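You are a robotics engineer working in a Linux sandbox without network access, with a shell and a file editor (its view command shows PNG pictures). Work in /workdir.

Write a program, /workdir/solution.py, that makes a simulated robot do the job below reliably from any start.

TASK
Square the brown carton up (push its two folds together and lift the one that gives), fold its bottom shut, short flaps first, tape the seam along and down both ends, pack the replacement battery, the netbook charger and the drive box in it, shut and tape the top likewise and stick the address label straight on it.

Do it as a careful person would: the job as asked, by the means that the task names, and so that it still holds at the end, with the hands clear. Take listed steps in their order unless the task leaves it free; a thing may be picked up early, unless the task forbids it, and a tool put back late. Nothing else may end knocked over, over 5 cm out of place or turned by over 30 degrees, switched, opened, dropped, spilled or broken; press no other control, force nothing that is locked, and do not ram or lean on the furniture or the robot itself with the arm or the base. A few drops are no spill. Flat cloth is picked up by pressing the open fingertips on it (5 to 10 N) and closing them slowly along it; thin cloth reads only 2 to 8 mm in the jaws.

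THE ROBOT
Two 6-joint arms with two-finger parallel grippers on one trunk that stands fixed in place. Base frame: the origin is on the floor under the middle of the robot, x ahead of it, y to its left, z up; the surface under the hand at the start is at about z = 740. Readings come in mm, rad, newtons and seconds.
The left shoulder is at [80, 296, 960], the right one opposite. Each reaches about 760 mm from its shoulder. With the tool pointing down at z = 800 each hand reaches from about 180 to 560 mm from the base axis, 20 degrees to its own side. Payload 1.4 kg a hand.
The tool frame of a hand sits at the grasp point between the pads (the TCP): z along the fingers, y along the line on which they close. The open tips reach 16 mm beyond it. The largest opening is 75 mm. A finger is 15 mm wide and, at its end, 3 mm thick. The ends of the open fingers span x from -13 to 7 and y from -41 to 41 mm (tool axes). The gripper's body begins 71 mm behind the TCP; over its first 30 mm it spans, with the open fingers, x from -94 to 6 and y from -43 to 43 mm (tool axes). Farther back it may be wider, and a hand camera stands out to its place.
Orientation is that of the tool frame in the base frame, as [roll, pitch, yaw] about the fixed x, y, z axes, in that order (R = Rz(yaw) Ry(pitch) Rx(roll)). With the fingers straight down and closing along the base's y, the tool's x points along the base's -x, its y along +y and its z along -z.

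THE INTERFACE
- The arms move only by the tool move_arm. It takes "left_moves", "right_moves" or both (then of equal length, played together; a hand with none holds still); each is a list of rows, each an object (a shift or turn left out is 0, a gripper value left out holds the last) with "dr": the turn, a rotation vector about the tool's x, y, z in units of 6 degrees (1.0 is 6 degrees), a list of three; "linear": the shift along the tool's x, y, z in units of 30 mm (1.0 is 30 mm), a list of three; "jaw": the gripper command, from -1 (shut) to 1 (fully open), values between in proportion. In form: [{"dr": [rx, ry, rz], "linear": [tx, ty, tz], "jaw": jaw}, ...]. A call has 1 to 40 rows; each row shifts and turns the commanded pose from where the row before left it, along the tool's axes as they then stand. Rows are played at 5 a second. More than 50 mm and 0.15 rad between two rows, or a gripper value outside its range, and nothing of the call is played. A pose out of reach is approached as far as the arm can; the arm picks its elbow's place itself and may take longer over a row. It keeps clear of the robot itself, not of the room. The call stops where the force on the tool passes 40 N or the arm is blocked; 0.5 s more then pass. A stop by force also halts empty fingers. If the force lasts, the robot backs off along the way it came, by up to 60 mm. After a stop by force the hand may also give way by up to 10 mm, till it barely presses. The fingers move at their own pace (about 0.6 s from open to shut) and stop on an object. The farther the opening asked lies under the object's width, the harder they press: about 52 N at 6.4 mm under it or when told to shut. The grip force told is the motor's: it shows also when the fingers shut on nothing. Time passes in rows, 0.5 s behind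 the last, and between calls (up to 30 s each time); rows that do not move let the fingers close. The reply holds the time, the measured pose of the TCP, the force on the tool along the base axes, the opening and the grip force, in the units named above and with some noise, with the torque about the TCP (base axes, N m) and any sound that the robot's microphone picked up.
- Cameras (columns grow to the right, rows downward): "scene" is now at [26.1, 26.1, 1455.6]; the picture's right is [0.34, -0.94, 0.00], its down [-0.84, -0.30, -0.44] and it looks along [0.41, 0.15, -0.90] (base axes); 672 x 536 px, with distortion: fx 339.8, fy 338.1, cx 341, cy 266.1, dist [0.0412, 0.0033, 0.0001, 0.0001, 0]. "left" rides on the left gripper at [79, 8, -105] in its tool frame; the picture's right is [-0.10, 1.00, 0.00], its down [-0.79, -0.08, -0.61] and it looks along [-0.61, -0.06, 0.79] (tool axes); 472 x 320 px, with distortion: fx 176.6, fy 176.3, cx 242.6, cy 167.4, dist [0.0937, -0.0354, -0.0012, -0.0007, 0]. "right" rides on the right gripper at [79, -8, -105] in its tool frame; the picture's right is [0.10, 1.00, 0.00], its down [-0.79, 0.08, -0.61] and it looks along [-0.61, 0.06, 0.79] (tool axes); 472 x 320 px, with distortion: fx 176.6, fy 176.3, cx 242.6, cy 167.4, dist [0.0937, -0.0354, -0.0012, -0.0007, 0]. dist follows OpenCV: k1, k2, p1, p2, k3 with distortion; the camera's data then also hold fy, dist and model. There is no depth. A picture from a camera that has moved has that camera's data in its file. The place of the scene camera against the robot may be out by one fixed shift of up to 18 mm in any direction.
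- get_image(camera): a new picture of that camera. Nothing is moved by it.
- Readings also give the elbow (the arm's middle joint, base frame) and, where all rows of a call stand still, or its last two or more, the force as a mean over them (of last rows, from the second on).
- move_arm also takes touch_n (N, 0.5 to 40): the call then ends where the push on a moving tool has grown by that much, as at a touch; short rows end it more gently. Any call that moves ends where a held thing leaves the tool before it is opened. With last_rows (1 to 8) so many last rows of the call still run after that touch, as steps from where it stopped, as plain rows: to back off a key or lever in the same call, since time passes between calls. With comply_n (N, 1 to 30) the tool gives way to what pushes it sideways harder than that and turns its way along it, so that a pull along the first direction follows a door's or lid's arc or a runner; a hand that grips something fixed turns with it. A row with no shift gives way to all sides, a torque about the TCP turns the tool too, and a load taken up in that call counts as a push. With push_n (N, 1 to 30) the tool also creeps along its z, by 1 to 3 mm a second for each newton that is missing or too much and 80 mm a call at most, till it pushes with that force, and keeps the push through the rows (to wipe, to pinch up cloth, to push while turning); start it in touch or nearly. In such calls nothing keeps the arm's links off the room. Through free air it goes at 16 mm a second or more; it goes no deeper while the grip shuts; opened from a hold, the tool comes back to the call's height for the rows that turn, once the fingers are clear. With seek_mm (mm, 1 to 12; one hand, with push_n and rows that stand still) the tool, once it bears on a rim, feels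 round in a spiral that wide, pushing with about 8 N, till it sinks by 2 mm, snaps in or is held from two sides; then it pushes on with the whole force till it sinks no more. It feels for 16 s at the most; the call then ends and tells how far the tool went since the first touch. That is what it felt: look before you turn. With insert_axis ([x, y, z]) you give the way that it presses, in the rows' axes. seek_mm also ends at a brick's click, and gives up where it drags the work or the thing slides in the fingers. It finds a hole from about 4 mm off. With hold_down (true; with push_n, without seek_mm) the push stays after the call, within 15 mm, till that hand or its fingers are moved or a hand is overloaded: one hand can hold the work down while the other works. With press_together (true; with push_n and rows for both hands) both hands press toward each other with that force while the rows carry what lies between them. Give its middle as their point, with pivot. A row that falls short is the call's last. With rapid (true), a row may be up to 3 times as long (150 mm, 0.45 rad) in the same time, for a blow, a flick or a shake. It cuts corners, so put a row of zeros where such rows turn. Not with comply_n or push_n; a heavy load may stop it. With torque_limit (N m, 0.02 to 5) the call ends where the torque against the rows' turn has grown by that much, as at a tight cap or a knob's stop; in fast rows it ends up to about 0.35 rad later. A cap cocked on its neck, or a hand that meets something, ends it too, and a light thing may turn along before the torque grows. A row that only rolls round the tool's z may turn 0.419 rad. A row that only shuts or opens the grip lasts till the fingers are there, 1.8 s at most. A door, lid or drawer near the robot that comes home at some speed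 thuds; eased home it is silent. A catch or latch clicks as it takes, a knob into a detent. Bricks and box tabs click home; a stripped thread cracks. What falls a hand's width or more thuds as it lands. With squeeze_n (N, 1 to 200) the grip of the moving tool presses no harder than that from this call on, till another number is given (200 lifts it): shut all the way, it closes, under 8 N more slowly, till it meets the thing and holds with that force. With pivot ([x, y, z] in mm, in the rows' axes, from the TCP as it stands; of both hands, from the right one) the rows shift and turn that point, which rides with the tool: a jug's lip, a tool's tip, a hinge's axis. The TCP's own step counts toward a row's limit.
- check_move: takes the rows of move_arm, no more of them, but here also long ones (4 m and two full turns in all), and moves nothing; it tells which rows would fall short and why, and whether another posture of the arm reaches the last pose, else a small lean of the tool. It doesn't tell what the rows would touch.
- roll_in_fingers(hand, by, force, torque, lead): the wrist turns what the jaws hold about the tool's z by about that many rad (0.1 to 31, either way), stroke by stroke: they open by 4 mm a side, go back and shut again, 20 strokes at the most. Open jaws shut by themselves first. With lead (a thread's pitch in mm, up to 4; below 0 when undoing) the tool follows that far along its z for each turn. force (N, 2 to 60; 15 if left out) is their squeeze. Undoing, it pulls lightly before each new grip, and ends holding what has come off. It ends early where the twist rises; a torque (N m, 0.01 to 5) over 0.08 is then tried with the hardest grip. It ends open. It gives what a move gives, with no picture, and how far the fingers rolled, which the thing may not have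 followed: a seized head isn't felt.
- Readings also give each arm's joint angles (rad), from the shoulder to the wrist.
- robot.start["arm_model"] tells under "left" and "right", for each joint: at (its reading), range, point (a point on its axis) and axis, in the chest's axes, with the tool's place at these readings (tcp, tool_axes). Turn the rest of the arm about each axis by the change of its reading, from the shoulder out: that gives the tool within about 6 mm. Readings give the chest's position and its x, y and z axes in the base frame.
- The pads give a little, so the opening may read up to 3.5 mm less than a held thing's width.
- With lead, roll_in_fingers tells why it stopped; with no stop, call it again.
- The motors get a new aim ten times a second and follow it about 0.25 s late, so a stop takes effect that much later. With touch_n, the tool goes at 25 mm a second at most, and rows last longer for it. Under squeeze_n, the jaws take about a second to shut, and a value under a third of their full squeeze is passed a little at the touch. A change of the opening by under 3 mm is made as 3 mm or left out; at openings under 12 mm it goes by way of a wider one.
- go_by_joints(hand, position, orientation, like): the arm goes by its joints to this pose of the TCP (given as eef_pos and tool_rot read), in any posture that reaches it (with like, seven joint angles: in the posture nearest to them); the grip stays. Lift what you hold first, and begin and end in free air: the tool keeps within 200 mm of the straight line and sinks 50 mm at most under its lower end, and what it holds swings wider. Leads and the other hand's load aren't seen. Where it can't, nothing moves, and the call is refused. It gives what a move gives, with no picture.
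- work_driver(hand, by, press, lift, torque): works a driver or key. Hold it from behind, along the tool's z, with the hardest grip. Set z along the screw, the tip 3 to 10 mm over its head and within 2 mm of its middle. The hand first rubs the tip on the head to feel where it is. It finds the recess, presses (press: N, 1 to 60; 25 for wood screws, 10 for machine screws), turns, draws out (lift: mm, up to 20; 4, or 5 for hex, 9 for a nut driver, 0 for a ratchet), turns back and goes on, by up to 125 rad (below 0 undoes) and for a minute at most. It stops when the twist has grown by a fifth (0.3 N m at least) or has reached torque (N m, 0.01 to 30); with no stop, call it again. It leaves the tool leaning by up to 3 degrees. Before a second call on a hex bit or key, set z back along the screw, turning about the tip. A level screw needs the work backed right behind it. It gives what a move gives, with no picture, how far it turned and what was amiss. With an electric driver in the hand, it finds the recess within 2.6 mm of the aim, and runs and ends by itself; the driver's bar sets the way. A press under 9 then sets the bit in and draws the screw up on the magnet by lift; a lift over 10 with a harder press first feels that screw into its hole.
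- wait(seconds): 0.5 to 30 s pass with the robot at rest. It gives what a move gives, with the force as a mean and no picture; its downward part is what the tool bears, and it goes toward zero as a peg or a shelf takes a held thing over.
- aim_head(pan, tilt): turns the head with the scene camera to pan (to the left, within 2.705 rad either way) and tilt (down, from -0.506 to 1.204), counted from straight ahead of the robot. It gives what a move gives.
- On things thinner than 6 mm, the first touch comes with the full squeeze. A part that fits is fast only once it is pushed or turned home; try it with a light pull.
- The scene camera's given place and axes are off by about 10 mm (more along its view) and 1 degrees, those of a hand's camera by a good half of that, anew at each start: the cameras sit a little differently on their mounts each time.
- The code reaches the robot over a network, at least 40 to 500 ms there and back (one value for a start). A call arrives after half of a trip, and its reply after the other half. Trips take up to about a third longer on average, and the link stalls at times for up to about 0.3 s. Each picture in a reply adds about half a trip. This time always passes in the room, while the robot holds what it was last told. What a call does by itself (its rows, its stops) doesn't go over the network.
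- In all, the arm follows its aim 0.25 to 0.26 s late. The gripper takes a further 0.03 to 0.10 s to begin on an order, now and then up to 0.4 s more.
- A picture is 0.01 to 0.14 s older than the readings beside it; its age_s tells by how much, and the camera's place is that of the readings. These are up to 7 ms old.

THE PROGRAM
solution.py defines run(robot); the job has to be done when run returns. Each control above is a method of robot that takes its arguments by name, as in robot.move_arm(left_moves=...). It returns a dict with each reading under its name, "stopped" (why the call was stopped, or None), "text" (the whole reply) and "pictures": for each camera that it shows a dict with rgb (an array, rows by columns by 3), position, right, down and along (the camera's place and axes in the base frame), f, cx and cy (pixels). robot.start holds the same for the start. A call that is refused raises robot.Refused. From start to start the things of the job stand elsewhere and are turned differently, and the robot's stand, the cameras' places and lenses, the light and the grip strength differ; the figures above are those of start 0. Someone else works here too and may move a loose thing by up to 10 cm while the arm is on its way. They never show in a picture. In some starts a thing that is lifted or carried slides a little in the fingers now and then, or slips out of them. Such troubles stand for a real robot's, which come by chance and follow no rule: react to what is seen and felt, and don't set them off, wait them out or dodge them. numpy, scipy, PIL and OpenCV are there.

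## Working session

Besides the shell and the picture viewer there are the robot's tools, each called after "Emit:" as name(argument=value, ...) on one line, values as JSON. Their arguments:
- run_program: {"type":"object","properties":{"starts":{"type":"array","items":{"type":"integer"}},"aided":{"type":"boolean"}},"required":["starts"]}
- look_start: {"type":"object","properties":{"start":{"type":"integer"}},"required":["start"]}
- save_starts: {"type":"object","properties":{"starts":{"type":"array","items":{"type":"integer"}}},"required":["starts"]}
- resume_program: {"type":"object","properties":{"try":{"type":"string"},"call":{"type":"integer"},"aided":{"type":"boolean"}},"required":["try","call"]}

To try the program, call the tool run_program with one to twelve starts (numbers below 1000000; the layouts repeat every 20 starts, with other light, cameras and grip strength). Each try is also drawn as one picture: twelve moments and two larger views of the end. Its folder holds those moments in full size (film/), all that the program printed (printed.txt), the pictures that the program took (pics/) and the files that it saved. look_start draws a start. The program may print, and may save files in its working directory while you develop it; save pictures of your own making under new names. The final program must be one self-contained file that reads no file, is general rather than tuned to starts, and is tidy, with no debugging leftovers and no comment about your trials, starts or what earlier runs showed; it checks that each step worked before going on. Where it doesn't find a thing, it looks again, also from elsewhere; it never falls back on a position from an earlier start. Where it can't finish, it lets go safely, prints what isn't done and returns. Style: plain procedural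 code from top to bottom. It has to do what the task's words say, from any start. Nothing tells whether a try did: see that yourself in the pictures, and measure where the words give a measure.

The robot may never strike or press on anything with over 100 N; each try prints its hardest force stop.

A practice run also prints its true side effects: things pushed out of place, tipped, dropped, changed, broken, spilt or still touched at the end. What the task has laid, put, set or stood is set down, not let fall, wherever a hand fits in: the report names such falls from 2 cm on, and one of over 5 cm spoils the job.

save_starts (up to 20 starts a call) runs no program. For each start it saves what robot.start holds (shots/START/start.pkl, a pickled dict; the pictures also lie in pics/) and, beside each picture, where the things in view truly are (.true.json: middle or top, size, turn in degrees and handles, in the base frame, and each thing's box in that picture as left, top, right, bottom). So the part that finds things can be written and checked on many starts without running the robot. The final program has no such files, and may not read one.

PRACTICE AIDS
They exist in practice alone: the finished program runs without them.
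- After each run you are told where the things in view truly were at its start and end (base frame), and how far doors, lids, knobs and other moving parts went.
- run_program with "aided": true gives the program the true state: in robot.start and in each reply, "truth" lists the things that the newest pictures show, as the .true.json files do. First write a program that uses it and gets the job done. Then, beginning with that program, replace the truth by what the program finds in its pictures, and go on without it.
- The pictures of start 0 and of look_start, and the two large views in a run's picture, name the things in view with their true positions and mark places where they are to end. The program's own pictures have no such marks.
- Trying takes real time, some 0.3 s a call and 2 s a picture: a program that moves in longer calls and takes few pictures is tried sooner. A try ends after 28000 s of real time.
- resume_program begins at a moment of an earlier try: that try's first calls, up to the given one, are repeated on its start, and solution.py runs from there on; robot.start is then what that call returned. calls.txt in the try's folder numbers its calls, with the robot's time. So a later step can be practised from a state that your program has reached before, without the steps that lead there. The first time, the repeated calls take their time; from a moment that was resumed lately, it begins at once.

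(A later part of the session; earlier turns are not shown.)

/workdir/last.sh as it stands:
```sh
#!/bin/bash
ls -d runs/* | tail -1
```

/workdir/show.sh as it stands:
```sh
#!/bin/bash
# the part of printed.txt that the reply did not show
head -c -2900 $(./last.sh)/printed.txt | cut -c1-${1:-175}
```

Emit:
resume_program(try="055_start33", call=255, aided=true)

```text
start 33: the program crashed; ended at 1042 s after 224 calls; force stops 0; side effects: none; picture: runs/057_start33/film.png
truly, at the start (base frame, mm): brown carton middle [249.0, 105.0, 742.0], turned -74.0 degrees; replacement battery middle [371.0, 323.0, 749.0], turned 168.0 degrees; brown carton inside top [211.0, 94.0, 813.0], turned -74.0 degrees; netbook charger middle [498.0, 48.0, 754.0], turned 109.0 degrees; drive box middle [516.0, 206.0, 751.0], turned 175.0 degrees; address label middle [506.0, -178.0, 815.0], turned -98.0 degrees; brown carton back wall middle [287.0, -30.0, 751.0], turned to 178.0 degrees (shut 90.0, open 0.0); brown carton back bottom flap middle [209.0, -52.0, 751.0], turned to 0.0 degrees (shut 90.0, open 0.0); brown carton back top flap middle [366.0, -8.0, 751.0], turned to 0.0 degrees (shut 90.0, open 0.0); brown carton left top flap middle [313.0, 165.0, 748.0], turned to 0.0 degrees (shut 90.0, open 0.0); brown carton front bottom flap middle [171.0, 83.0, 742.0], turned to 0.0 degrees (shut 90.0, open 0.0); brown carton left wall middle [238.0, 143.0, 748.0], turned to 2.0 degrees (shut 90.0, open 0.0); brown carton front top flap middle [328.0, 127.0, 742.0], turned to 0.0 degrees (shut 90.0, open 0.0); brown carton left bottom flap middle [164.0, 122.0, 748.0], turned to 0.0 degrees (shut 90.0, open 0.0); label feeder middle [531.0, -182.0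, 777.0], turned -98.0 degrees; red tape gun middle [460.0, -357.0, 769.0], turned 2.0 degrees
truly, at the end (base frame, mm): brown carton middle [348.0, 80.0, 856.0], turned 23.0 degrees; replacement battery middle [371.0, 323.0, 749.0], turned 168.0 degrees; brown carton inside top [320.0, 146.0, 896.0], turned 23.0 degrees; netbook charger middle [551.0, 340.0, 754.0], turned 110.0 degrees; drive box middle [533.0, 239.0, 751.0], turned 152.0 degrees; address label middle [506.0, -178.0, 815.0], turned -98.0 degrees; folded blue t-shirt middle [313.0, -680.0, 771.0], turned -89.0 degrees; folded grey t-shirt middle [305.0, -688.0, 750.0], turned -91.0 degrees
truly, parts that move: brown carton back wall turns from 90 (shut) to 0 (open) degrees: 178 at the start, 87.4 to 178 on the way, 92.8 at the end; brown carton back bottom flap turns from 90 (shut) to 0 (open) degrees: 0 at the start, -8.2 to 90.4 on the way, 89.9 at the end; brown carton back top flap turns from 90 (shut) to 0 (open) degrees: 0 at the start, 0 to 1.5 on the way, 1 at the end; brown carton left top flap turns from 90 (shut) to 0 (open) degrees: 0 at the start, 0 to 1.3 on the way, 1.3 at the end; brown carton front bottom flap turns from 90 (shut) to 0 (open) degrees: 0 at the start, 0 to 90.3 on the way, 88.9 at the end; brown carton left wall turns from 90 (shut) to 0 (open) degrees: 2 at the start, 2 to 92.6 on the way, 87.2 at the end; brown carton front top flap turns from 90 (shut) to 0 (open) degrees: 0 at the start, -0.2 to 1.8 on the way, 1.1 at the end; brown carton left bottom flap turns from 90 (shut) to 0 (open) degrees: 0 at the start, 0 to 90.5 on the way, 89.7 at the end
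ll 442
#444  c [280.  48. 874.] front [265.0, -23.0] -15.0 n [ 14.  -1. -99.] bbf:90 fbf:89 lbf:89 lw:92 rbf:89
       (20, 12, 54, 1, -12) at [ -5.  68. -33.] f [ 7. -1. -7.]
#446  c [253.  70. 917.] front [252.0, -2.0] -5.0 n [ 53.   2. -85.] bbf:90 fbf:89 lbf:89 lw:92 rbf:89
       (92, 12, 44, 1, -11) at [33. 25. 58.] f [  1.  -5. -17.]
#448  c [246.  79. 928.] front [247.0, 7.0] 1.0 n [ 62.   2. -78.] bbf:90 fbf:89 lbf:89 lw:88 rbf:89
       (102, 12, 43, 1, -1) at [52.  7. 74.] f [ 3. -3. -6.]
#450  c [248.  82. 926.] front [248.0, 10.0] 3.0 n [ 61.   2. -79.] bbf:90 fbf:88 lbf:89 lw:87 rbf:89
       (126, 12, 42, 1, 0) at [69.  5. 93.] f [ 4. -3. -7.]
#452  c [252.  82. 921.] front [252.0, 10.0] 3.0 n [ 56.   2. -83.] bbf:90 fbf:88 lbf:89 lw:87 rbf:89
       (127, -12, 42, 0, -1) at [63.  1. 82.] f [ 3. -3. -9.]
#454  c [256.  78. 914.] front [256.0, 6.0] 1.0 n [ 50.   2. -86.] bbf:90 fbf:88 lbf:89 lw:88 rbf:89
       (125, -18, 42, -5, -1) at [52. 12. 70.] f [ 2. -0. -7.]
#456  c [272.  82. 870.] front [271.0, 11.0] 2.0 n [ 12.   1. -99.] bbf:90 fbf:88 lbf:89 lw:87 rbf:89
       (125, -52, 44, -5, -1) at [39. 37. 13.] f [ 6.  0. -4.]
#458  c [272.  84. 861.] front [273.0, 13.0] 3.0 n [   4.    1. -100.] bbf:90 fbf:88 lbf:89 lw:87 rbf:89
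       (125, -52, 58, -2, -1) at [35. 34. -4.] f [ 5. -3. -4.]
#460  c [276.  91. 856.] front [279.0, 19.0] 5.0 n [  -0.   -0. -100.] bbf:90 fbf:88 lbf:89 lw:87 rbf:89
       (135, -54, 72, 0, -1) at [ 31.  20. -15.] f [ 7. -4. -3.]
#462  c [272.  88. 868.] front [273.0, 16.0] 4.0 n [  10.   -0. -100.] bbf:89 fbf:88 lbf:89 lw:87 rbf:89
       (160, -40, 72, 0, 0) at [43. 27.  7.] f [ 8. -5. -4.]
   in hand gun ('right',) [0.7] [-0.5 -0.2  3.6  0.1  3.7 -0.3]
   fit gun right 0.59 0.59 0.59 [ 438.5 -385.6   46.4]
#476  gun true [435.0, -387.0, 769.0] 46.0 0 mine [ 438.5 -385.6   46.4]
   fit carton scene 0.23 0.26 0.32 0.34 [271.2 157.5 121.9 161.   88.6  85.2  83.8  91.4   0.7]
Traceback (most recent call last):
  File "solution.py", line 1882, in run
    tape(); locate('carton'); cshow('taped',True); checkpoint('j'); views('taped')
            ~~~~~~^^^^^^^^^^
  File "solution.py", line 957, in locate
    raise Trouble("the %s is not to be seen" % name)
<run_path>.Trouble: the carton is not to be seen
```

```bash
cd /workdir; ./show.sh 200 | grep -v "^   fit carton"
```

```text
drag [375.3  74.  -87.1] [425.  20. -10.] left 1.0 -1.0 -30.0 0.0 120 11
#272 dragged c [416.  26. 858.] front [399.0, -44.0] -11.0 n [   1.    1. -100.] lbf:89 lw:87 rbf:89
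    l p [438.  100.7 951.1] err [-1.4 -0.6  0.1] [ 0.2  0.1 -0.3] felt [-0. -0. -0.] w 2.7
tools 26 [ 4. -6. -7.] [-9. -1. -4.] [ 0.  7. -7.] [-0. -7. -7.]
#292 lg15 c [422.  22. 858.] front [411.0, -49.0] -6.0 n [  -0.    1. -100.] bbf:-5 fbf:25 lbf:89 lw:87 rbf:89
     [ 0.4  6.  -2.1] [7. 7. 7.] [-1.4 -7.   0.3] [-2. -1. -1.]
#296 lg34 c [420.  23. 856.] front [406.0, -47.0] -9.0 n [  -0.   -0. -100.] bbf:-5 fbf:37 lbf:89 lw:87 rbf:89
     [-0.2  3.2 -3.8] [3. 6. 6.] [-0.8 -4.   0.4] [-1.  0. -2.]
#298 off c [420.  22. 856.] front [406.0, -48.0] -9.0 n [  -0.   -0. -100.] bbf:-6 fbf:17 lbf:89 lw:87 rbf:89
#308 lg15 c [422.  28. 857.] front [407.0, -42.0] -9.0 n [  -0.    1. -100.] bbf:24 fbf:20 lbf:89 lw:87 rbf:89
     [-1.9 -6.1 -1.8] [ 1. -4.  3.] [ 1.4  6.8 -2.5] [-2.  1. -2.]
#312 lg34 c [420.  28. 857.] front [407.0, -43.0] -9.0 n [  -0.    1. -100.] bbf:39 fbf:21 lbf:89 lw:88 rbf:89
     [-0.5 -6.2 -4.9] [-2.  0.  3.] [ 1.   4.8 -1.7] [-1.  1. -2.]
#315 lg55 c [420.  28. 857.] front [407.0, -43.0] -9.0 n [  -0.    1. -100.] bbf:62 fbf:21 lbf:89 lw:88 rbf:89
     [-0.7 -4.1 -6.1] [-1. -0.  0.] [ 0.7  3.5 -1.2] [-1.  1. -1.]
#323 off c [419.  28. 857.] front [406.0, -43.0] -9.0 n [  -0.    1. -100.] bbf:53 fbf:17 lbf:89 lw:89 rbf:89
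#333 lg34 c [418.  26. 857.] front [404.0, -47.0] -8.0 n [  -0.    1. -100.] bbf:53 fbf:36 lbf:89 lw:88 rbf:89
     [ 0.8  4.2 -3. ] [-1.  0.  1.] [-0.9 -3.9  0.1] [-0.  0. -2.]
#336 lg55 c [418.  26. 857.] front [404.0, -47.0] -8.0 n [  -0.    1. -100.] bbf:53 fbf:59 lbf:89 lw:88 rbf:89
     [ 1.2  4.2 -5.7] [-1.  1. -0.] [-0.9 -3.9  0.1] [-0.  0. -2.]
#344 off c [418.  26. 857.] front [403.0, -48.0] -8.0 n [  -0.    1. -100.] bbf:53 fbf:53 lbf:89 lw:89 rbf:89
#350 creased c [418.  26. 857.] front [403.0, -48.0] -8.0 n [  -0.    1. -100.] bbf:53 fbf:53 lbf:89 lw:89 rbf:89
== checkpoint f call 350
ready [ 465.  -355.9    3. ] [ 435.  -385.9   43. ] 21.293351551822813 [54.3]
   fit gun right 0.86 [ 465.3 -353.7    2.7]
take gun right 21.8
   in hand gun ('right',) [1.] [11.7  0.   4.9  0.1 -1.5 -0.4]
   fit gun right 0.82 [ 435.8 -386.9   43. ]
#378  gun true [434.0, -386.0, 769.0] 43.0 0 mine [ 435.8 -386.9   43. ]
== checkpoint g call 378
   fit gun right 0.73 [ 437.4 -385.5   43. ]
take gun right 21.8
#395 held c [417.  26. 857.] front [402.0, -48.0] -9.0 n [  -0.    1. -100.] bbf:90 fbf:89 lbf:90 lw:88 rbf:90
    l p [337.   25.  918.5] err [  1.3 -10.8   5.4] [-2.  -0.7 -1.9] felt [ -0.4   1.1 -16.9] w 29.6
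== checkpoint h call 399
   in hand gun ('right',) [0.9] [-4.2 -0.1  4.8 -0.2  2.8 -0.3]
      centre [ 577.2    0.  1075.4] true [577.0, -3.0, 1075.0] z [-12.  -99.2  -4.5] roller [564.5   8.4 926.5] {'yaw': -6.0, 'tilt': 90, 'foot_top_z': [910.0, 1239.0], 'handles': [[536.0, 2.0, 1161.0
   in hand gun ('left',) [0.7] [-7.6  0.  -1.7  0.1  0.5 -0. ]
      centre [ 579.     3.3 1070.5] true [577.0, -3.0, 1075.0] z [-12.4 -99.2  -0.6] roller [566.    5.8 921.4] {'yaw': -6.0, 'tilt': 90, 'foot_top_z': [910.0, 1239.0], 'handles': [[536.0, 2.0, 1160.0
   in hand gun ('scene',) [0.7] [0.6 0.1 1.7 0.  0.8 0.1]
      centre [ 576.8    3.4 1079.1] true [576.0, -3.0, 1075.0] z [-12.2 -99.3  -1.1] roller [564.2   6.5 929.9] {'yaw': -6.0, 'tilt': 90, 'foot_top_z': [910.0, 1239.0], 'handles': [[536.0, 2.0, 1160.0
   in hand gun ('right', 'left', 'scene') [0.8 0.4 0.8] [-3.9  0.1  1.8 -0.3  0.9 -0.2]
      centre [ 577.2    1.8 1074.4] true [576.0, -3.0, 1075.0] z [-12.9 -99.1  -1.5] roller [563.9   5.8 925.4] {'yaw': -6.0, 'tilt': 90, 'foot_top_z': [910.0, 1239.0], 'handles': [[535.0, 2.0, 1160.0
#415  c [414.  23. 856.] front [402.0, -48.0] -9.0 n [  -0.   -0. -100.] bbf:90 fbf:88 lbf:90 lw:88 rbf:90
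       (-126, -52, 78, 1, 0) at [-123.    0.  -62.] f [1. 1. 2.]
#417  c [414.  23. 857.] front [401.0, -48.0] -9.0 n [  -0.   -0. -100.] bbf:90 fbf:88 lbf:90 lw:88 rbf:90
       (-125, -52, 78, 6, 0) at [-129.   -0.  -61.] f [7. 1. 2.]
  [418] heard: rip
#419  c [411.  26. 856.] front [401.0, -45.0] -7.0 n [  -0.   -0. -100.] bbf:90 fbf:89 lbf:90 lw:88 rbf:90
       (-125, -32, 76, 6, 1) at [-126.    0.  -38.] f [6. 1. 2.]
  [420] heard: rip
#421  c [411.  26. 856.] front [401.0, -45.0] -7.0 n [  -0.   -0. -100.] bbf:90 fbf:89 lbf:90 lw:88 rbf:90
       (-125, -16, 74, 4, 1) at [-123.   -1.  -24.] f [4. 1. 3.]
#423  c [411.  26. 856.] front [401.0, -45.0] -7.0 n [  -0.   -0. -100.] bbf:90 fbf:89 lbf:90 lw:88 rbf:90
       (-125, -9, 73, 0, 1) at [-127.   -4.  -13.] f [0. 1. 2.]
#425  c [411.  26. 856.] front [401.0, -45.0] -7.0 n [  -0.   -0. -100.] bbf:90 fbf:89 lbf:90 lw:88 rbf:90
       (-124, 14, 72, 0, 1) at [-129.   -3.   10.] f [1. 1. 2.]
#427  c [411.  26. 856.] front [401.0, -45.0] -7.0 n [  -0.   -0. -100.] bbf:90 fbf:89 lbf:90 lw:88 rbf:90
       (-110, 15, 70, 1, 0) at [-110.   -2.    9.] f [1. 1. 1.]
  [428] heard: rip
#429  c [411.  26. 856.] front [401.0, -45.0] -7.0 n [  -0.   -0. -100.] bbf:90 fbf:89 lbf:90 lw:88 rbf:90
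       (-107, 12, 70, 1, -5) at [-118.    5.    4.] f [ 2.  0. -3.]
  [430] heard: snap
#431  c [406.  20. 856.] front [392.0, -50.0] -10.0 n [  -0.   -0
```

```bash
cd /workdir; ls; wc src/*.py
```

```text
cal0.py
cal1.py
cal2.py
dev.py
dry.py
exp
last.sh
lay.py
layouts.py
mk.sh
montage.py
off.py
parts.txt
pics
rect.py
runs
scan1.py
scan10.py
scan2.py
scan3.py
scan4.py
scan5.py
scan6.py
scan7.py
scan8.py
scan9.py
shots
show.sh
solution.py
src
src_old
src_old2
start0
t1.py
t10.py
t11.py
t12.py
t13.py
t14.py
t15.py
t16.py
t17.py
t18.py
t19.py
t2.py
t3.py
t4.py
t5.py
t6.py
t7.py
t8.py
t9.py
tmp
vo.py
    10    111    523 src/cam0.py
    52    287   4009 src/debug.py
    89    815   4742 src/edge0.py
   233   1587  12291 src/fold.py
   270   1482  11695 src/handle.py
   114    630   3874 src/kin.py
   209   1240   9144 src/motion.py
    81    261   4022 src/motion0.py
   133    952   6300 src/room.py
   237   1604  12315 src/square.py
   144    929   7460 src/survey.py
   157   1047   8310 src/tape.py
   106    781   5125 src/things.py
   222   1707  12817 src/vision.py
  2057  13433 102627 total
```

```bash
cd /workdir; cat src/tape.py; cat src/motion.py
```

```text
# ---------------------------------------------------------------- taping
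# The tape is laid along +x of the standing carton's frame: up the first end wall, over the top and down the last.

ROLLER = vec(141, -50.3, 29)        # its middle, in the gun's frame
UP_THE_FIRST_END = [(-140, -52, 78, 0, 0), (-126, -52, 78, 1, 0), (-125, -52, 78, 6, 0), (-125, -32, 76, 6, 1), (-125, -16, 74, 4, 1),
                    (-125, -9, 73, 0, 1), (-124, 14, 72, 0, 1), (-110, 15, 70, 1, 0), (-107, 12, 70, 1, -5), (-100, 12, 69, 1, -12),
                    (-55, 12, 65, 1, -12)]
DOWN_THE_LAST_END = [(20, 12, 54, 1, -12), (92, 12, 44, 1, -11), (102, 12, 43, 1, -1), (126, 12, 42, 1, 0), (127, -12, 42, 0, -1),
                     (125, -18, 42, -5, -1), (125, -52, 44, -5, -1), (125, -52, 58, -2, -1), (135, -54, 72, 0, -1), (160, -40, 72, 0, 0)]


def gun_grip(lean, camera_side, x):
    """A hand's pose on the gun's handle, in the gun's frame."""
    return vec(x, -18, 29), tool_axes(turn(-Y, lean) @ -Z, X * camera_side)


TURNING_GRIP = gun_grip(0, -1, -52)


def rolling(grip, roller, elevation):
    """The hand that holds the gun with its roller at a place and its handle raised by an angle."""
    axes = turn(-Y, elevation) @ axes_of(-X, Z, Y)
    return roller + axes @ (grip[0] - ROLLER), axes @ grip[1]


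def tape_poses(grip, top):
    """The hand at the turning points of a run of tape."""
    return [rolling(grip, vec(x, 0, top + z), elevation) for x, z, elevation in (
        (-138, -50, 78), (-125, -50, 78), (-125, 12, 72), (-55, 12, 65), (30, 12, 53), (100, 12, 44), (125, 12, 43), (125, -50, 44), (135, -50, 72))]


def with_gun(grip):
    return imagined(bot.arms["right"], holds=held_balls(MODELS["gun"], grip, 40), jaw=22)


def holder(state, top, grip, first):
    """The ease and the pose of the left hand that holds the carton down for the first or the second half of the run."""
    if first:
        tilt, camera_side, along = grid_of(range(25, 56, 10), (1, -1), (50, 70)).T
        poses = tip_pose(np.c_[along, 0 * along, top + 0 * along], turn(Y, tilt) @ tool_axes(-Z, X * camera_side[:, None]))
    else:
        R = tools((20, 35, 50, 62), 30, 45)
        poses = tip_pose(np.repeat([vec(x, -54, top) for x in (-60, -20, 20, 60)], len(R), 0), np.tile(R, (4, 1, 1)))
    arm, stages = with_gun(grip), tape_poses(grip, top)
    partner = body(arm, joints_for(arm, *placed(state, stacked(stages[:4] if first else stages[4:])))[0]).reshape(-1, 4)
    ease = np.minimum(*[ease_of(bot.arms["left"], placed(state, raised(poses, z)), (), partner, 40 * first, ITEMS + ("carton", "gun")) for z in (0, 50)])
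    hand = with_radii(poses[0][:, None] + HAND[:, :3] @ back(poses[1]), HAND[:, 3])
    ease = np.minimum(ease, box_gap(hand, part(Z * top / 2, (113, 73, top / 2), CARD)).min(1) + 5)
    k = np.argmax(np.minimum(ease, 25) - tilt_of(poses[1]) / 10)
    return ease[k], (poses[0][k], poses[1][k])


def work_place():
    """Where the long flaps are best folded and taped, and the grip on the gun for it."""
    states = grid_of(range(380, 501, 15), range(-200, 141, 20), range(140, 181, 5))
    clear, in_way = room_for(states, balls_of([part(Z * 40, (113, 73, 40), CARD)]))
    grips = [gun_grip(lean, 1, -38) for lean in (0, 10, 20)]
    ease = np.array([least_ease(with_gun(grip), states, tape_poses(grip, 164) + tape_poses(grip, 97), 22, (), ("gun",)) for grip in grips])
    score = np.minimum(np.minimum(ease.max(0), clear - 5), 20) - in_way / 2 - np.abs(states[:, 2] - 150) / 12
    options = []
    for k in np.argsort(-score)[:24]:
        grip = grips[ease[:, k].argmax()]
        held = min(holder(states[k], 164, grip, first)[0] for first in (True, False))
        options.append((score[k] + min(held, 20) + np.clip(short_flap_tools(np.r_[states[k], 94])[0], 6, 13) / 2, states[k], grip,ease[:,k],clear[k],held))
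    print('work',*[max(options, key=lambda option: option[0])[i] for i in (1,3,4,5)])
    return max(options, key=lambda option: option[0])[1:3]


def lifting_ease(states, grip):
    poses = placed(states, grip)
    return np.minimum(*[ease_of(bot.arms["right"], pose, ("table",), NOBODY, 50, ITEMS + ("gun", "carton")) for pose in (poses, backed(poses, 55))])


def ready_place():
    """Where the gun is laid, turned to the left, so that the hand can take it the way it needs for taping."""
    home = things["gun"].state
    states = home + grid_of(range(-120, 61, 15), range(-60, 61, 15), range(20, 111, 10))
    balls = placed_balls(states, balls_of(MODELS["gun"], 40))
    work = part(vec(*bot.work[:2], TABLE), (150, 120, 99), CARD, 1, turn(Z, bot.work[2]))
    ease = np.min([lifting_ease(states, bot.grip), lifting_ease(states, TURNING_GRIP), box_gap(balls, work).min(1),
                   gaps(balls, skip=ITEMS + ("gun", "carton", "table")).min(1), on_table(balls).min(1) + 40,
                   balls[..., 1].min(1) - home[1] + 230], axis=0)
    k=np.argmax(np.minimum(ease, 20) - apart(states, home) / 30); print('ready',home,states[k],ease[k],lifting_ease(home[None],TURNING_GRIP))
    return states[np.argmax(np.minimum(ease, 20) - apart(states, home) / 30)]


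def take_gun(grip):
    left, right = bot.arms.values()
    park(left)
    if not any(take(right, "gun", grip, 50, 21.5, 200, (4.5, vec(20, 0, 29))) for _ in range(4)):
        raise Trouble("the tape gun could not be gripped")
    go(right, *raised(right.goal, 40), step=8)


def put_gun(grip, goal):
    right = bot.arms["right"]
    travel(right, raised(placed(goal, grip), 40))
    pose = placed(goal, grip_seen(right, "gun", grip, ("right",)))
    go(right, *raised(pose, 20), step=8)
    set_down(right, pose, 50)
    new_thing("gun", *goal)
    go(right, *backed(pose, 55), step=10)
    locate("gun", "right"); tshow('gun')


def turn_gun(goal):
    clear(placed_balls(goal, balls_of(MODELS["gun"])))
    take_gun(TURNING_GRIP)
    put_gun(TURNING_GRIP, goal)


def roll(state, top, grip, stops):
    """Take the roller through stops: its place along the seam and over the top, the handle's rise, and its push along and up."""
    right = bot.arms["right"]
    for last, stop in zip(stops, stops[1:]):
        steps = np.linspace(last[:3], stop[:3], int(size((vec(*stop) - last)[:3] * vec(1, 1, 2)) / 5) + 3)[1:]
        path = [placed(state, rolling(grip, vec(x, 0, top + z), elevation)) for x, z, elevation in steps]
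        stopped = follow((right, path, frame_of(state)[1] @ vec(stop[3], 0, stop[4])), learn=False, rest=2)
        p,R=pose_of(right); o,F=frame_of(state); cshow('',DBG.aid); print('      ',stop,'at',((p+R@right.point-o)@F-Z*top).round(),'f',(felt(right)@F).round())
        if stopped:
            return False
    return True


def tape():
    """Hold the long flaps shut and run a strip of tape along their seam and down both ends."""
    left, right = bot.arms.values()
    carton = things["carton"]
    carton.state[2] = facing(bot.work, carton.state)[2]
    ready, state, top, grip = things["gun"].state, carton.state[:3].copy(), carton.state[3] + 3, bot.grip
    first, second = (placed(state, holder(state, top, grip, first)[1]) for first in (True, False))
    take_gun(grip)
    travel(right, placed(state, rolling(grip, vec(-150, 0, top + 25), 75)))
    left.jaw = 50
    reach(left, raised(first, 58))
    still_there("carton")
    left.jaw = 30
    follow((left, line(left.goal, first, 6) + [first] * 2, -Z * 17), ramp=50, learn=False)
    carton.state[6:8] = 90
    cshow('held',DBG.aid); brief(left); settle(right); checkpoint('h')
    for cams in (('right',),('left',),('scene',)): grip_seen(right, "gun", grip, cams); heldshow()
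    grip = grip_seen(right, "gun", grip, ("right", "left", "scene")); heldshow()
    right.point = (ROLLER - grip[0]) @ grip[1]
    go(right, *placed(state, rolling(grip, vec(-140, 0, top + UP_THE_FIRST_END[0][1]), UP_THE_FIRST_END[0][2])), step=8)
    settle(right)
    roll(state, top, grip, UP_THE_FIRST_END)
    snap('left','t1')
    let_off(left, Z * 45 + frame_of(state)[1][:, 0] * 30)
    left.jaw = 0
    reach(left, raised(second, 30))
    press(left, line(left.goal, second, 6) + [second] * 2, -Z * 15); brief(left); checkpoint('i',grip=grip)
    roll(state, top, grip, UP_THE_FIRST_END[-1:] + DOWN_THE_LAST_END)
    right.point = TIP
    let_off(left, Z * 50)
    park(left)
    put_gun(grip, ready)

# ---------------------------------------------------------------- moving the soft arms

STICTION = np.radians([0.35, 1.15, 0.95, 1.2, 0.95, 0.9])    # how far a joint's aim must lead it
LAG = vec(0, 0, 0, 1.1, 1.1, 1.1)                            # the wrist trails by this many rows
STIFFNESS = vec(80, 80, 80, 10, 10, 10)                      # N m / rad
FLEX = np.radians([0, 0.03, 0, 0.8, 0.8, 0.8])               # rad / N m, not seen by the readings

TIP = vec(0, 0, 16)                                          # between the fingertips, in the tool's axes

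bot = SimpleNamespace(robot=None, reply=None, arms={}, scene_cal=np.zeros(6), table=None)


class Trouble(Exception):
    """A step of the job did not work."""


def call(name, **args):
    reply = getattr(bot.robot, name)(**args)
    take_readings(reply)
    return reply


def take_readings(reply):
    if "left_eef_pos" not in reply:
        return
    bot.reply = reply
    for arm in bot.arms.values():
        p = np.array(reply[arm.side + "_eef_pos"])
        R = Rot.from_euler("xyz", reply[arm.side + "_tool_rot"]).as_matrix()
        told = np.array(reply[arm.side + "_joint angles"])[[0, 1, 3, 4, 5, 6]]
        solved = inverse(arm.side, p, R)[0]
        arm.q = (told + solved) / 2 if np.abs(told - solved).max() < 0.006 else told
        arm.width = reply[arm.side + "_gripper_width"]
        arm.force = np.array(reply[arm.side + "_ft_force"])


def connect(robot):
    bot.robot = robot
    bot.arms = {side: SimpleNamespace(side=side, bias=np.zeros(6), drive=np.zeros(6), cal=np.zeros(15),
                                      load=None, holds=(), push=np.zeros(3), point=TIP, jaw=75.0) for side in SIDES}
    take_readings(robot.start)
    for arm in bot.arms.values():
        arm.aim = forward(arm.side, arm.q)[:2]
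        arm.goal = pose_of(arm)
    return bot.arms["left"], bot.arms["right"]


def joint_torques(arm, q, force, at):
    """Torques that a force at a tool point puts on the joints."""
    p, R, pts, axes = forward(arm.side, q)
    return (np.cross((p + R @ at)[..., None, :] - pts, force) * axes).sum(-1) / 1000


def outer_torques(arm, q, push):
    """Torques on the joints from what the hand carries and from what it pushes on."""
    torques = joint_torques(arm, q, -push, arm.point) if push.any() else np.zeros(6)
    return torques + joint_torques(arm, q, -Z * arm.load[0], arm.load[1]) if arm.load else torques


def flex(arm, q, push=None):
    own_weight = joint_torques(arm, q, -Z * 9.0, vec(-38, 0, -110))
    return FLEX * (own_weight + outer_torques(arm, q, arm.push if push is None else push))


def true_pose(side, q, cal):
    p, R = forward(side, q + cal[:6])[:2]
    return p + cal[6:9], R


def pose_of(arm):
    """Where the hand truly is."""
    return true_pose(arm.side, arm.q + flex(arm, arm.q), arm.cal)


def joints_for(arm, p, R, push=None):
    """The readings at which the hand truly has this pose, and their distance from the limits."""
    q, margin = inverse(arm.side, p - arm.cal[6:9], R)
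    q = q - arm.cal[:6] - flex(arm, q, push)
    return q, np.minimum(np.where(margin > 0, margin + 0.1, margin), np.minimum(q - JOINT_LO, JOINT_HI - q).min(-1))


def extra_aim(arm, q, push):
    """How far the aim must lie off the joints to bear the load and to push with a force."""
    return -outer_torques(arm, q, push) / STIFFNESS


def aims_for(arm, path, push):
    """Aim poses, one for each pose of the path, that make up for friction, lag and load."""
    pushes = [arm.push + (push - arm.push) * min(1, (i + 1) / min(4, len(path))) for i in range(len(path))]
    qs = np.array([joints_for(arm, p, R, force)[0] for (p, R), force in zip(path, pushes)])
    drive, last, aims = arm.drive.copy(), arm.q, []
    speed = np.diff(np.vstack([qs[:1], qs, qs[-1:]]), axis=0)
    for i, q in enumerate(qs):
        moving = np.abs(q - last) > 0.0017
        drive = np.where(moving, np.clip(drive + np.sign(q - last), -1, 1), drive)
        drive = np.where(~moving & (np.abs(drive) < 1) & (drive != arm.drive), np.sign(drive - arm.drive), drive)
        last = np.where(moving, q, last)
        q = q + arm.bias + drive * STICTION + LAG * (speed[i] + speed[i + 1]) / 2 + extra_aim(arm, q, pushes[i])
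        q = np.clip(q, JOINT_LO + 0.012, JOINT_HI - 0.012)
        q[2] = max(q[2], 0.36)
        aims.append((forward(arm.side, q)[:2], drive))
    return aims


def row_count(a, b):
    return int(max(1, np.ceil(np.linalg.norm(b[0] - a[0]) / 48), np.ceil(np.linalg.norm(rotvec(a[1].T @ b[1])) / 0.145)))


def blend(a, b, u):
    return a[0] + (b[0] - a[0]) * u, a[1] @ Rot.from_rotvec(rotvec(a[1].T @ b[1]) * u).as_matrix()


def row_between(a, b, jaw):
    return {"linear": (a[1].T @ (b[0] - a[0]) / 30).tolist(),
            "dr": (np.degrees(rotvec(a[1].T @ b[1])) / 6).tolist(), "jaw": float(np.clip(jaw / 37.5 - 1, -1, 1))}


def follow(*moves, learn=True, rest=1, ramp=None, **options):
    """Move hands along paths of true poses, a pose a row. Each move is (arm, path) or (arm, path, push)."""
    n = max(len(m[1]) for m in moves) + rest
    arms = [m[0] for m in moves]
    before = [arm.q for arm in arms]
    plans = []
    for arm, path, *push in moves:
        push = np.array(push[0], float) if push else arm.push
        plans.append(aims_for(arm, list(path) + [path[-1]] * (n - len(path)), push))
        arm.goal, arm.push = path[-1], push
    steps = [[(arm.aim, arm.drive) for arm in arms]]
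    for i in range(n):
        last = steps[-1]
        parts = max(row_count(a[0], plan[i][0]) for a, plan in zip(last, plans))
        for k in range(1, parts + 1):
            steps.append([(blend(a[0], plan[i][0], k / parts), plan[i][1]) for a, plan in zip(last, plans)])
    stopped = None
    for first in range(0, len(steps) - 1, 40):
        part = steps[first:first + 41]
        jaws = [[arm.jaw if ramp is None else np.interp(first + i, [-1, len(steps) - 2 - rest], [ramp, arm.jaw])
                 for i in range(40)] for arm in arms]
        rows = {arm.side + "_moves": [row_between(a[k][0], b[k][0], jaw) for a, b, jaw in zip(part, part[1:], jaws[k])]
                for k, arm in enumerate(arms)}
        reply = call("move_arm", **rows, **options)
        for k, arm in enumerate(arms):
            arm.aim, arm.drive = part[-1][k]
        stopped = reply["stopped"] or next((reply[key] for key in reply if "out of reach" in key), None)
        if stopped:
            for arm in arms:
                arm.aim, arm.drive = forward(arm.side, arm.q)[:2], np.zeros(6)
                arm.goal, arm.bias, arm.push = pose_of(arm), np.zeros(6), np.zeros(3)
            return stopped
    if learn:
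        for arm, q0 in zip(arms, before):
            lead = inverse(arm.side, *arm.aim)[0] - arm.q - extra_aim(arm, arm.q, arm.push)
            slid = (arm.q - q0) * arm.drive > 0.002
            arm.bias = np.where(slid, lead - arm.drive * STICTION, np.clip(arm.bias, lead - STICTION, lead + STICTION))
            arm.bias = np.where(~slid & ((joints_for(arm, *arm.goal)[0] - arm.q) * arm.drive > 0.002),
                                lead - arm.drive * STICTION, arm.bias)
    return None


def eased(n):
    u = np.arange(1, n + 1) / n
    return u * u * (3 - 2 * u) * 0.6 + u * 0.4


def line(a, b, step=20.0):
    """Poses from a to b, about step mm (or step / 300 rad) apart."""
    size = max(np.linalg.norm(b[0] - a[0]), 300 * np.linalg.norm(rotvec(a[1].T @ b[1])))
    return [blend(a, b, u) for u in eased(int(np.ceil(size / step)) + 1)]


def swing(arm, a, b, step=0.07):
    """Poses from a to b with the joints turning evenly."""
    qa, qb = (inverse(arm.side, p - arm.cal[6:9], R)[0] for p, R in (a, b))
    size = max(np.abs(qb - qa).max(), np.linalg.norm(b[0] - a[0]) / 350)
    poses = [forward(arm.side, qa + (qb - qa) * u)[:2] for u in eased(int(np.ceil(size / step)) + 1)]
    return [(p + arm.cal[6:9], R) for p, R in poses]


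def miss(arm):
    p, R = pose_of(arm)
    return np.linalg.norm(p - arm.goal[0]) + 60 * np.linalg.norm(rotvec(R.T @ arm.goal[1]))


def settle(*arms, within=2.0):
    """Correct free hands until they are at their goals."""
    for _ in range(4):
        off = [arm for arm in arms if miss(arm) > within]
        if not off:
            break
        follow(*[(arm, [arm.goal]) for arm in off], rest=2)


def go(arm, p, R=None, step=20.0, push=None, **options):
    path = line(arm.goal, (np.array(p, float), arm.goal[1] if R is None else R), step)
    return follow((arm, path) if push is None else (arm, path, push), **options)


def set_jaw(arm, width, **options):
    arm.jaw = width
    return call("move_arm", **{arm.side + "_moves": [row_between(arm.aim, arm.aim, width)] * 2}, **options)


def felt(arm):
    """The force with which the hand pushes at its working point, from how far its joints lag their aims."""
    lead = inverse(arm.side, *arm.aim)[0] - arm.q - arm.bias - extra_aim(arm, arm.q, np.zeros(3))
    lead = lead - arm.drive * STICTION
    per_newton = np.column_stack([joint_torques(arm, arm.q, e, arm.point) for e in np.eye(3)]) / STIFFNESS[:, None]
    return np.linalg.lstsq(per_newton, lead, rcond=None)[0]
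```

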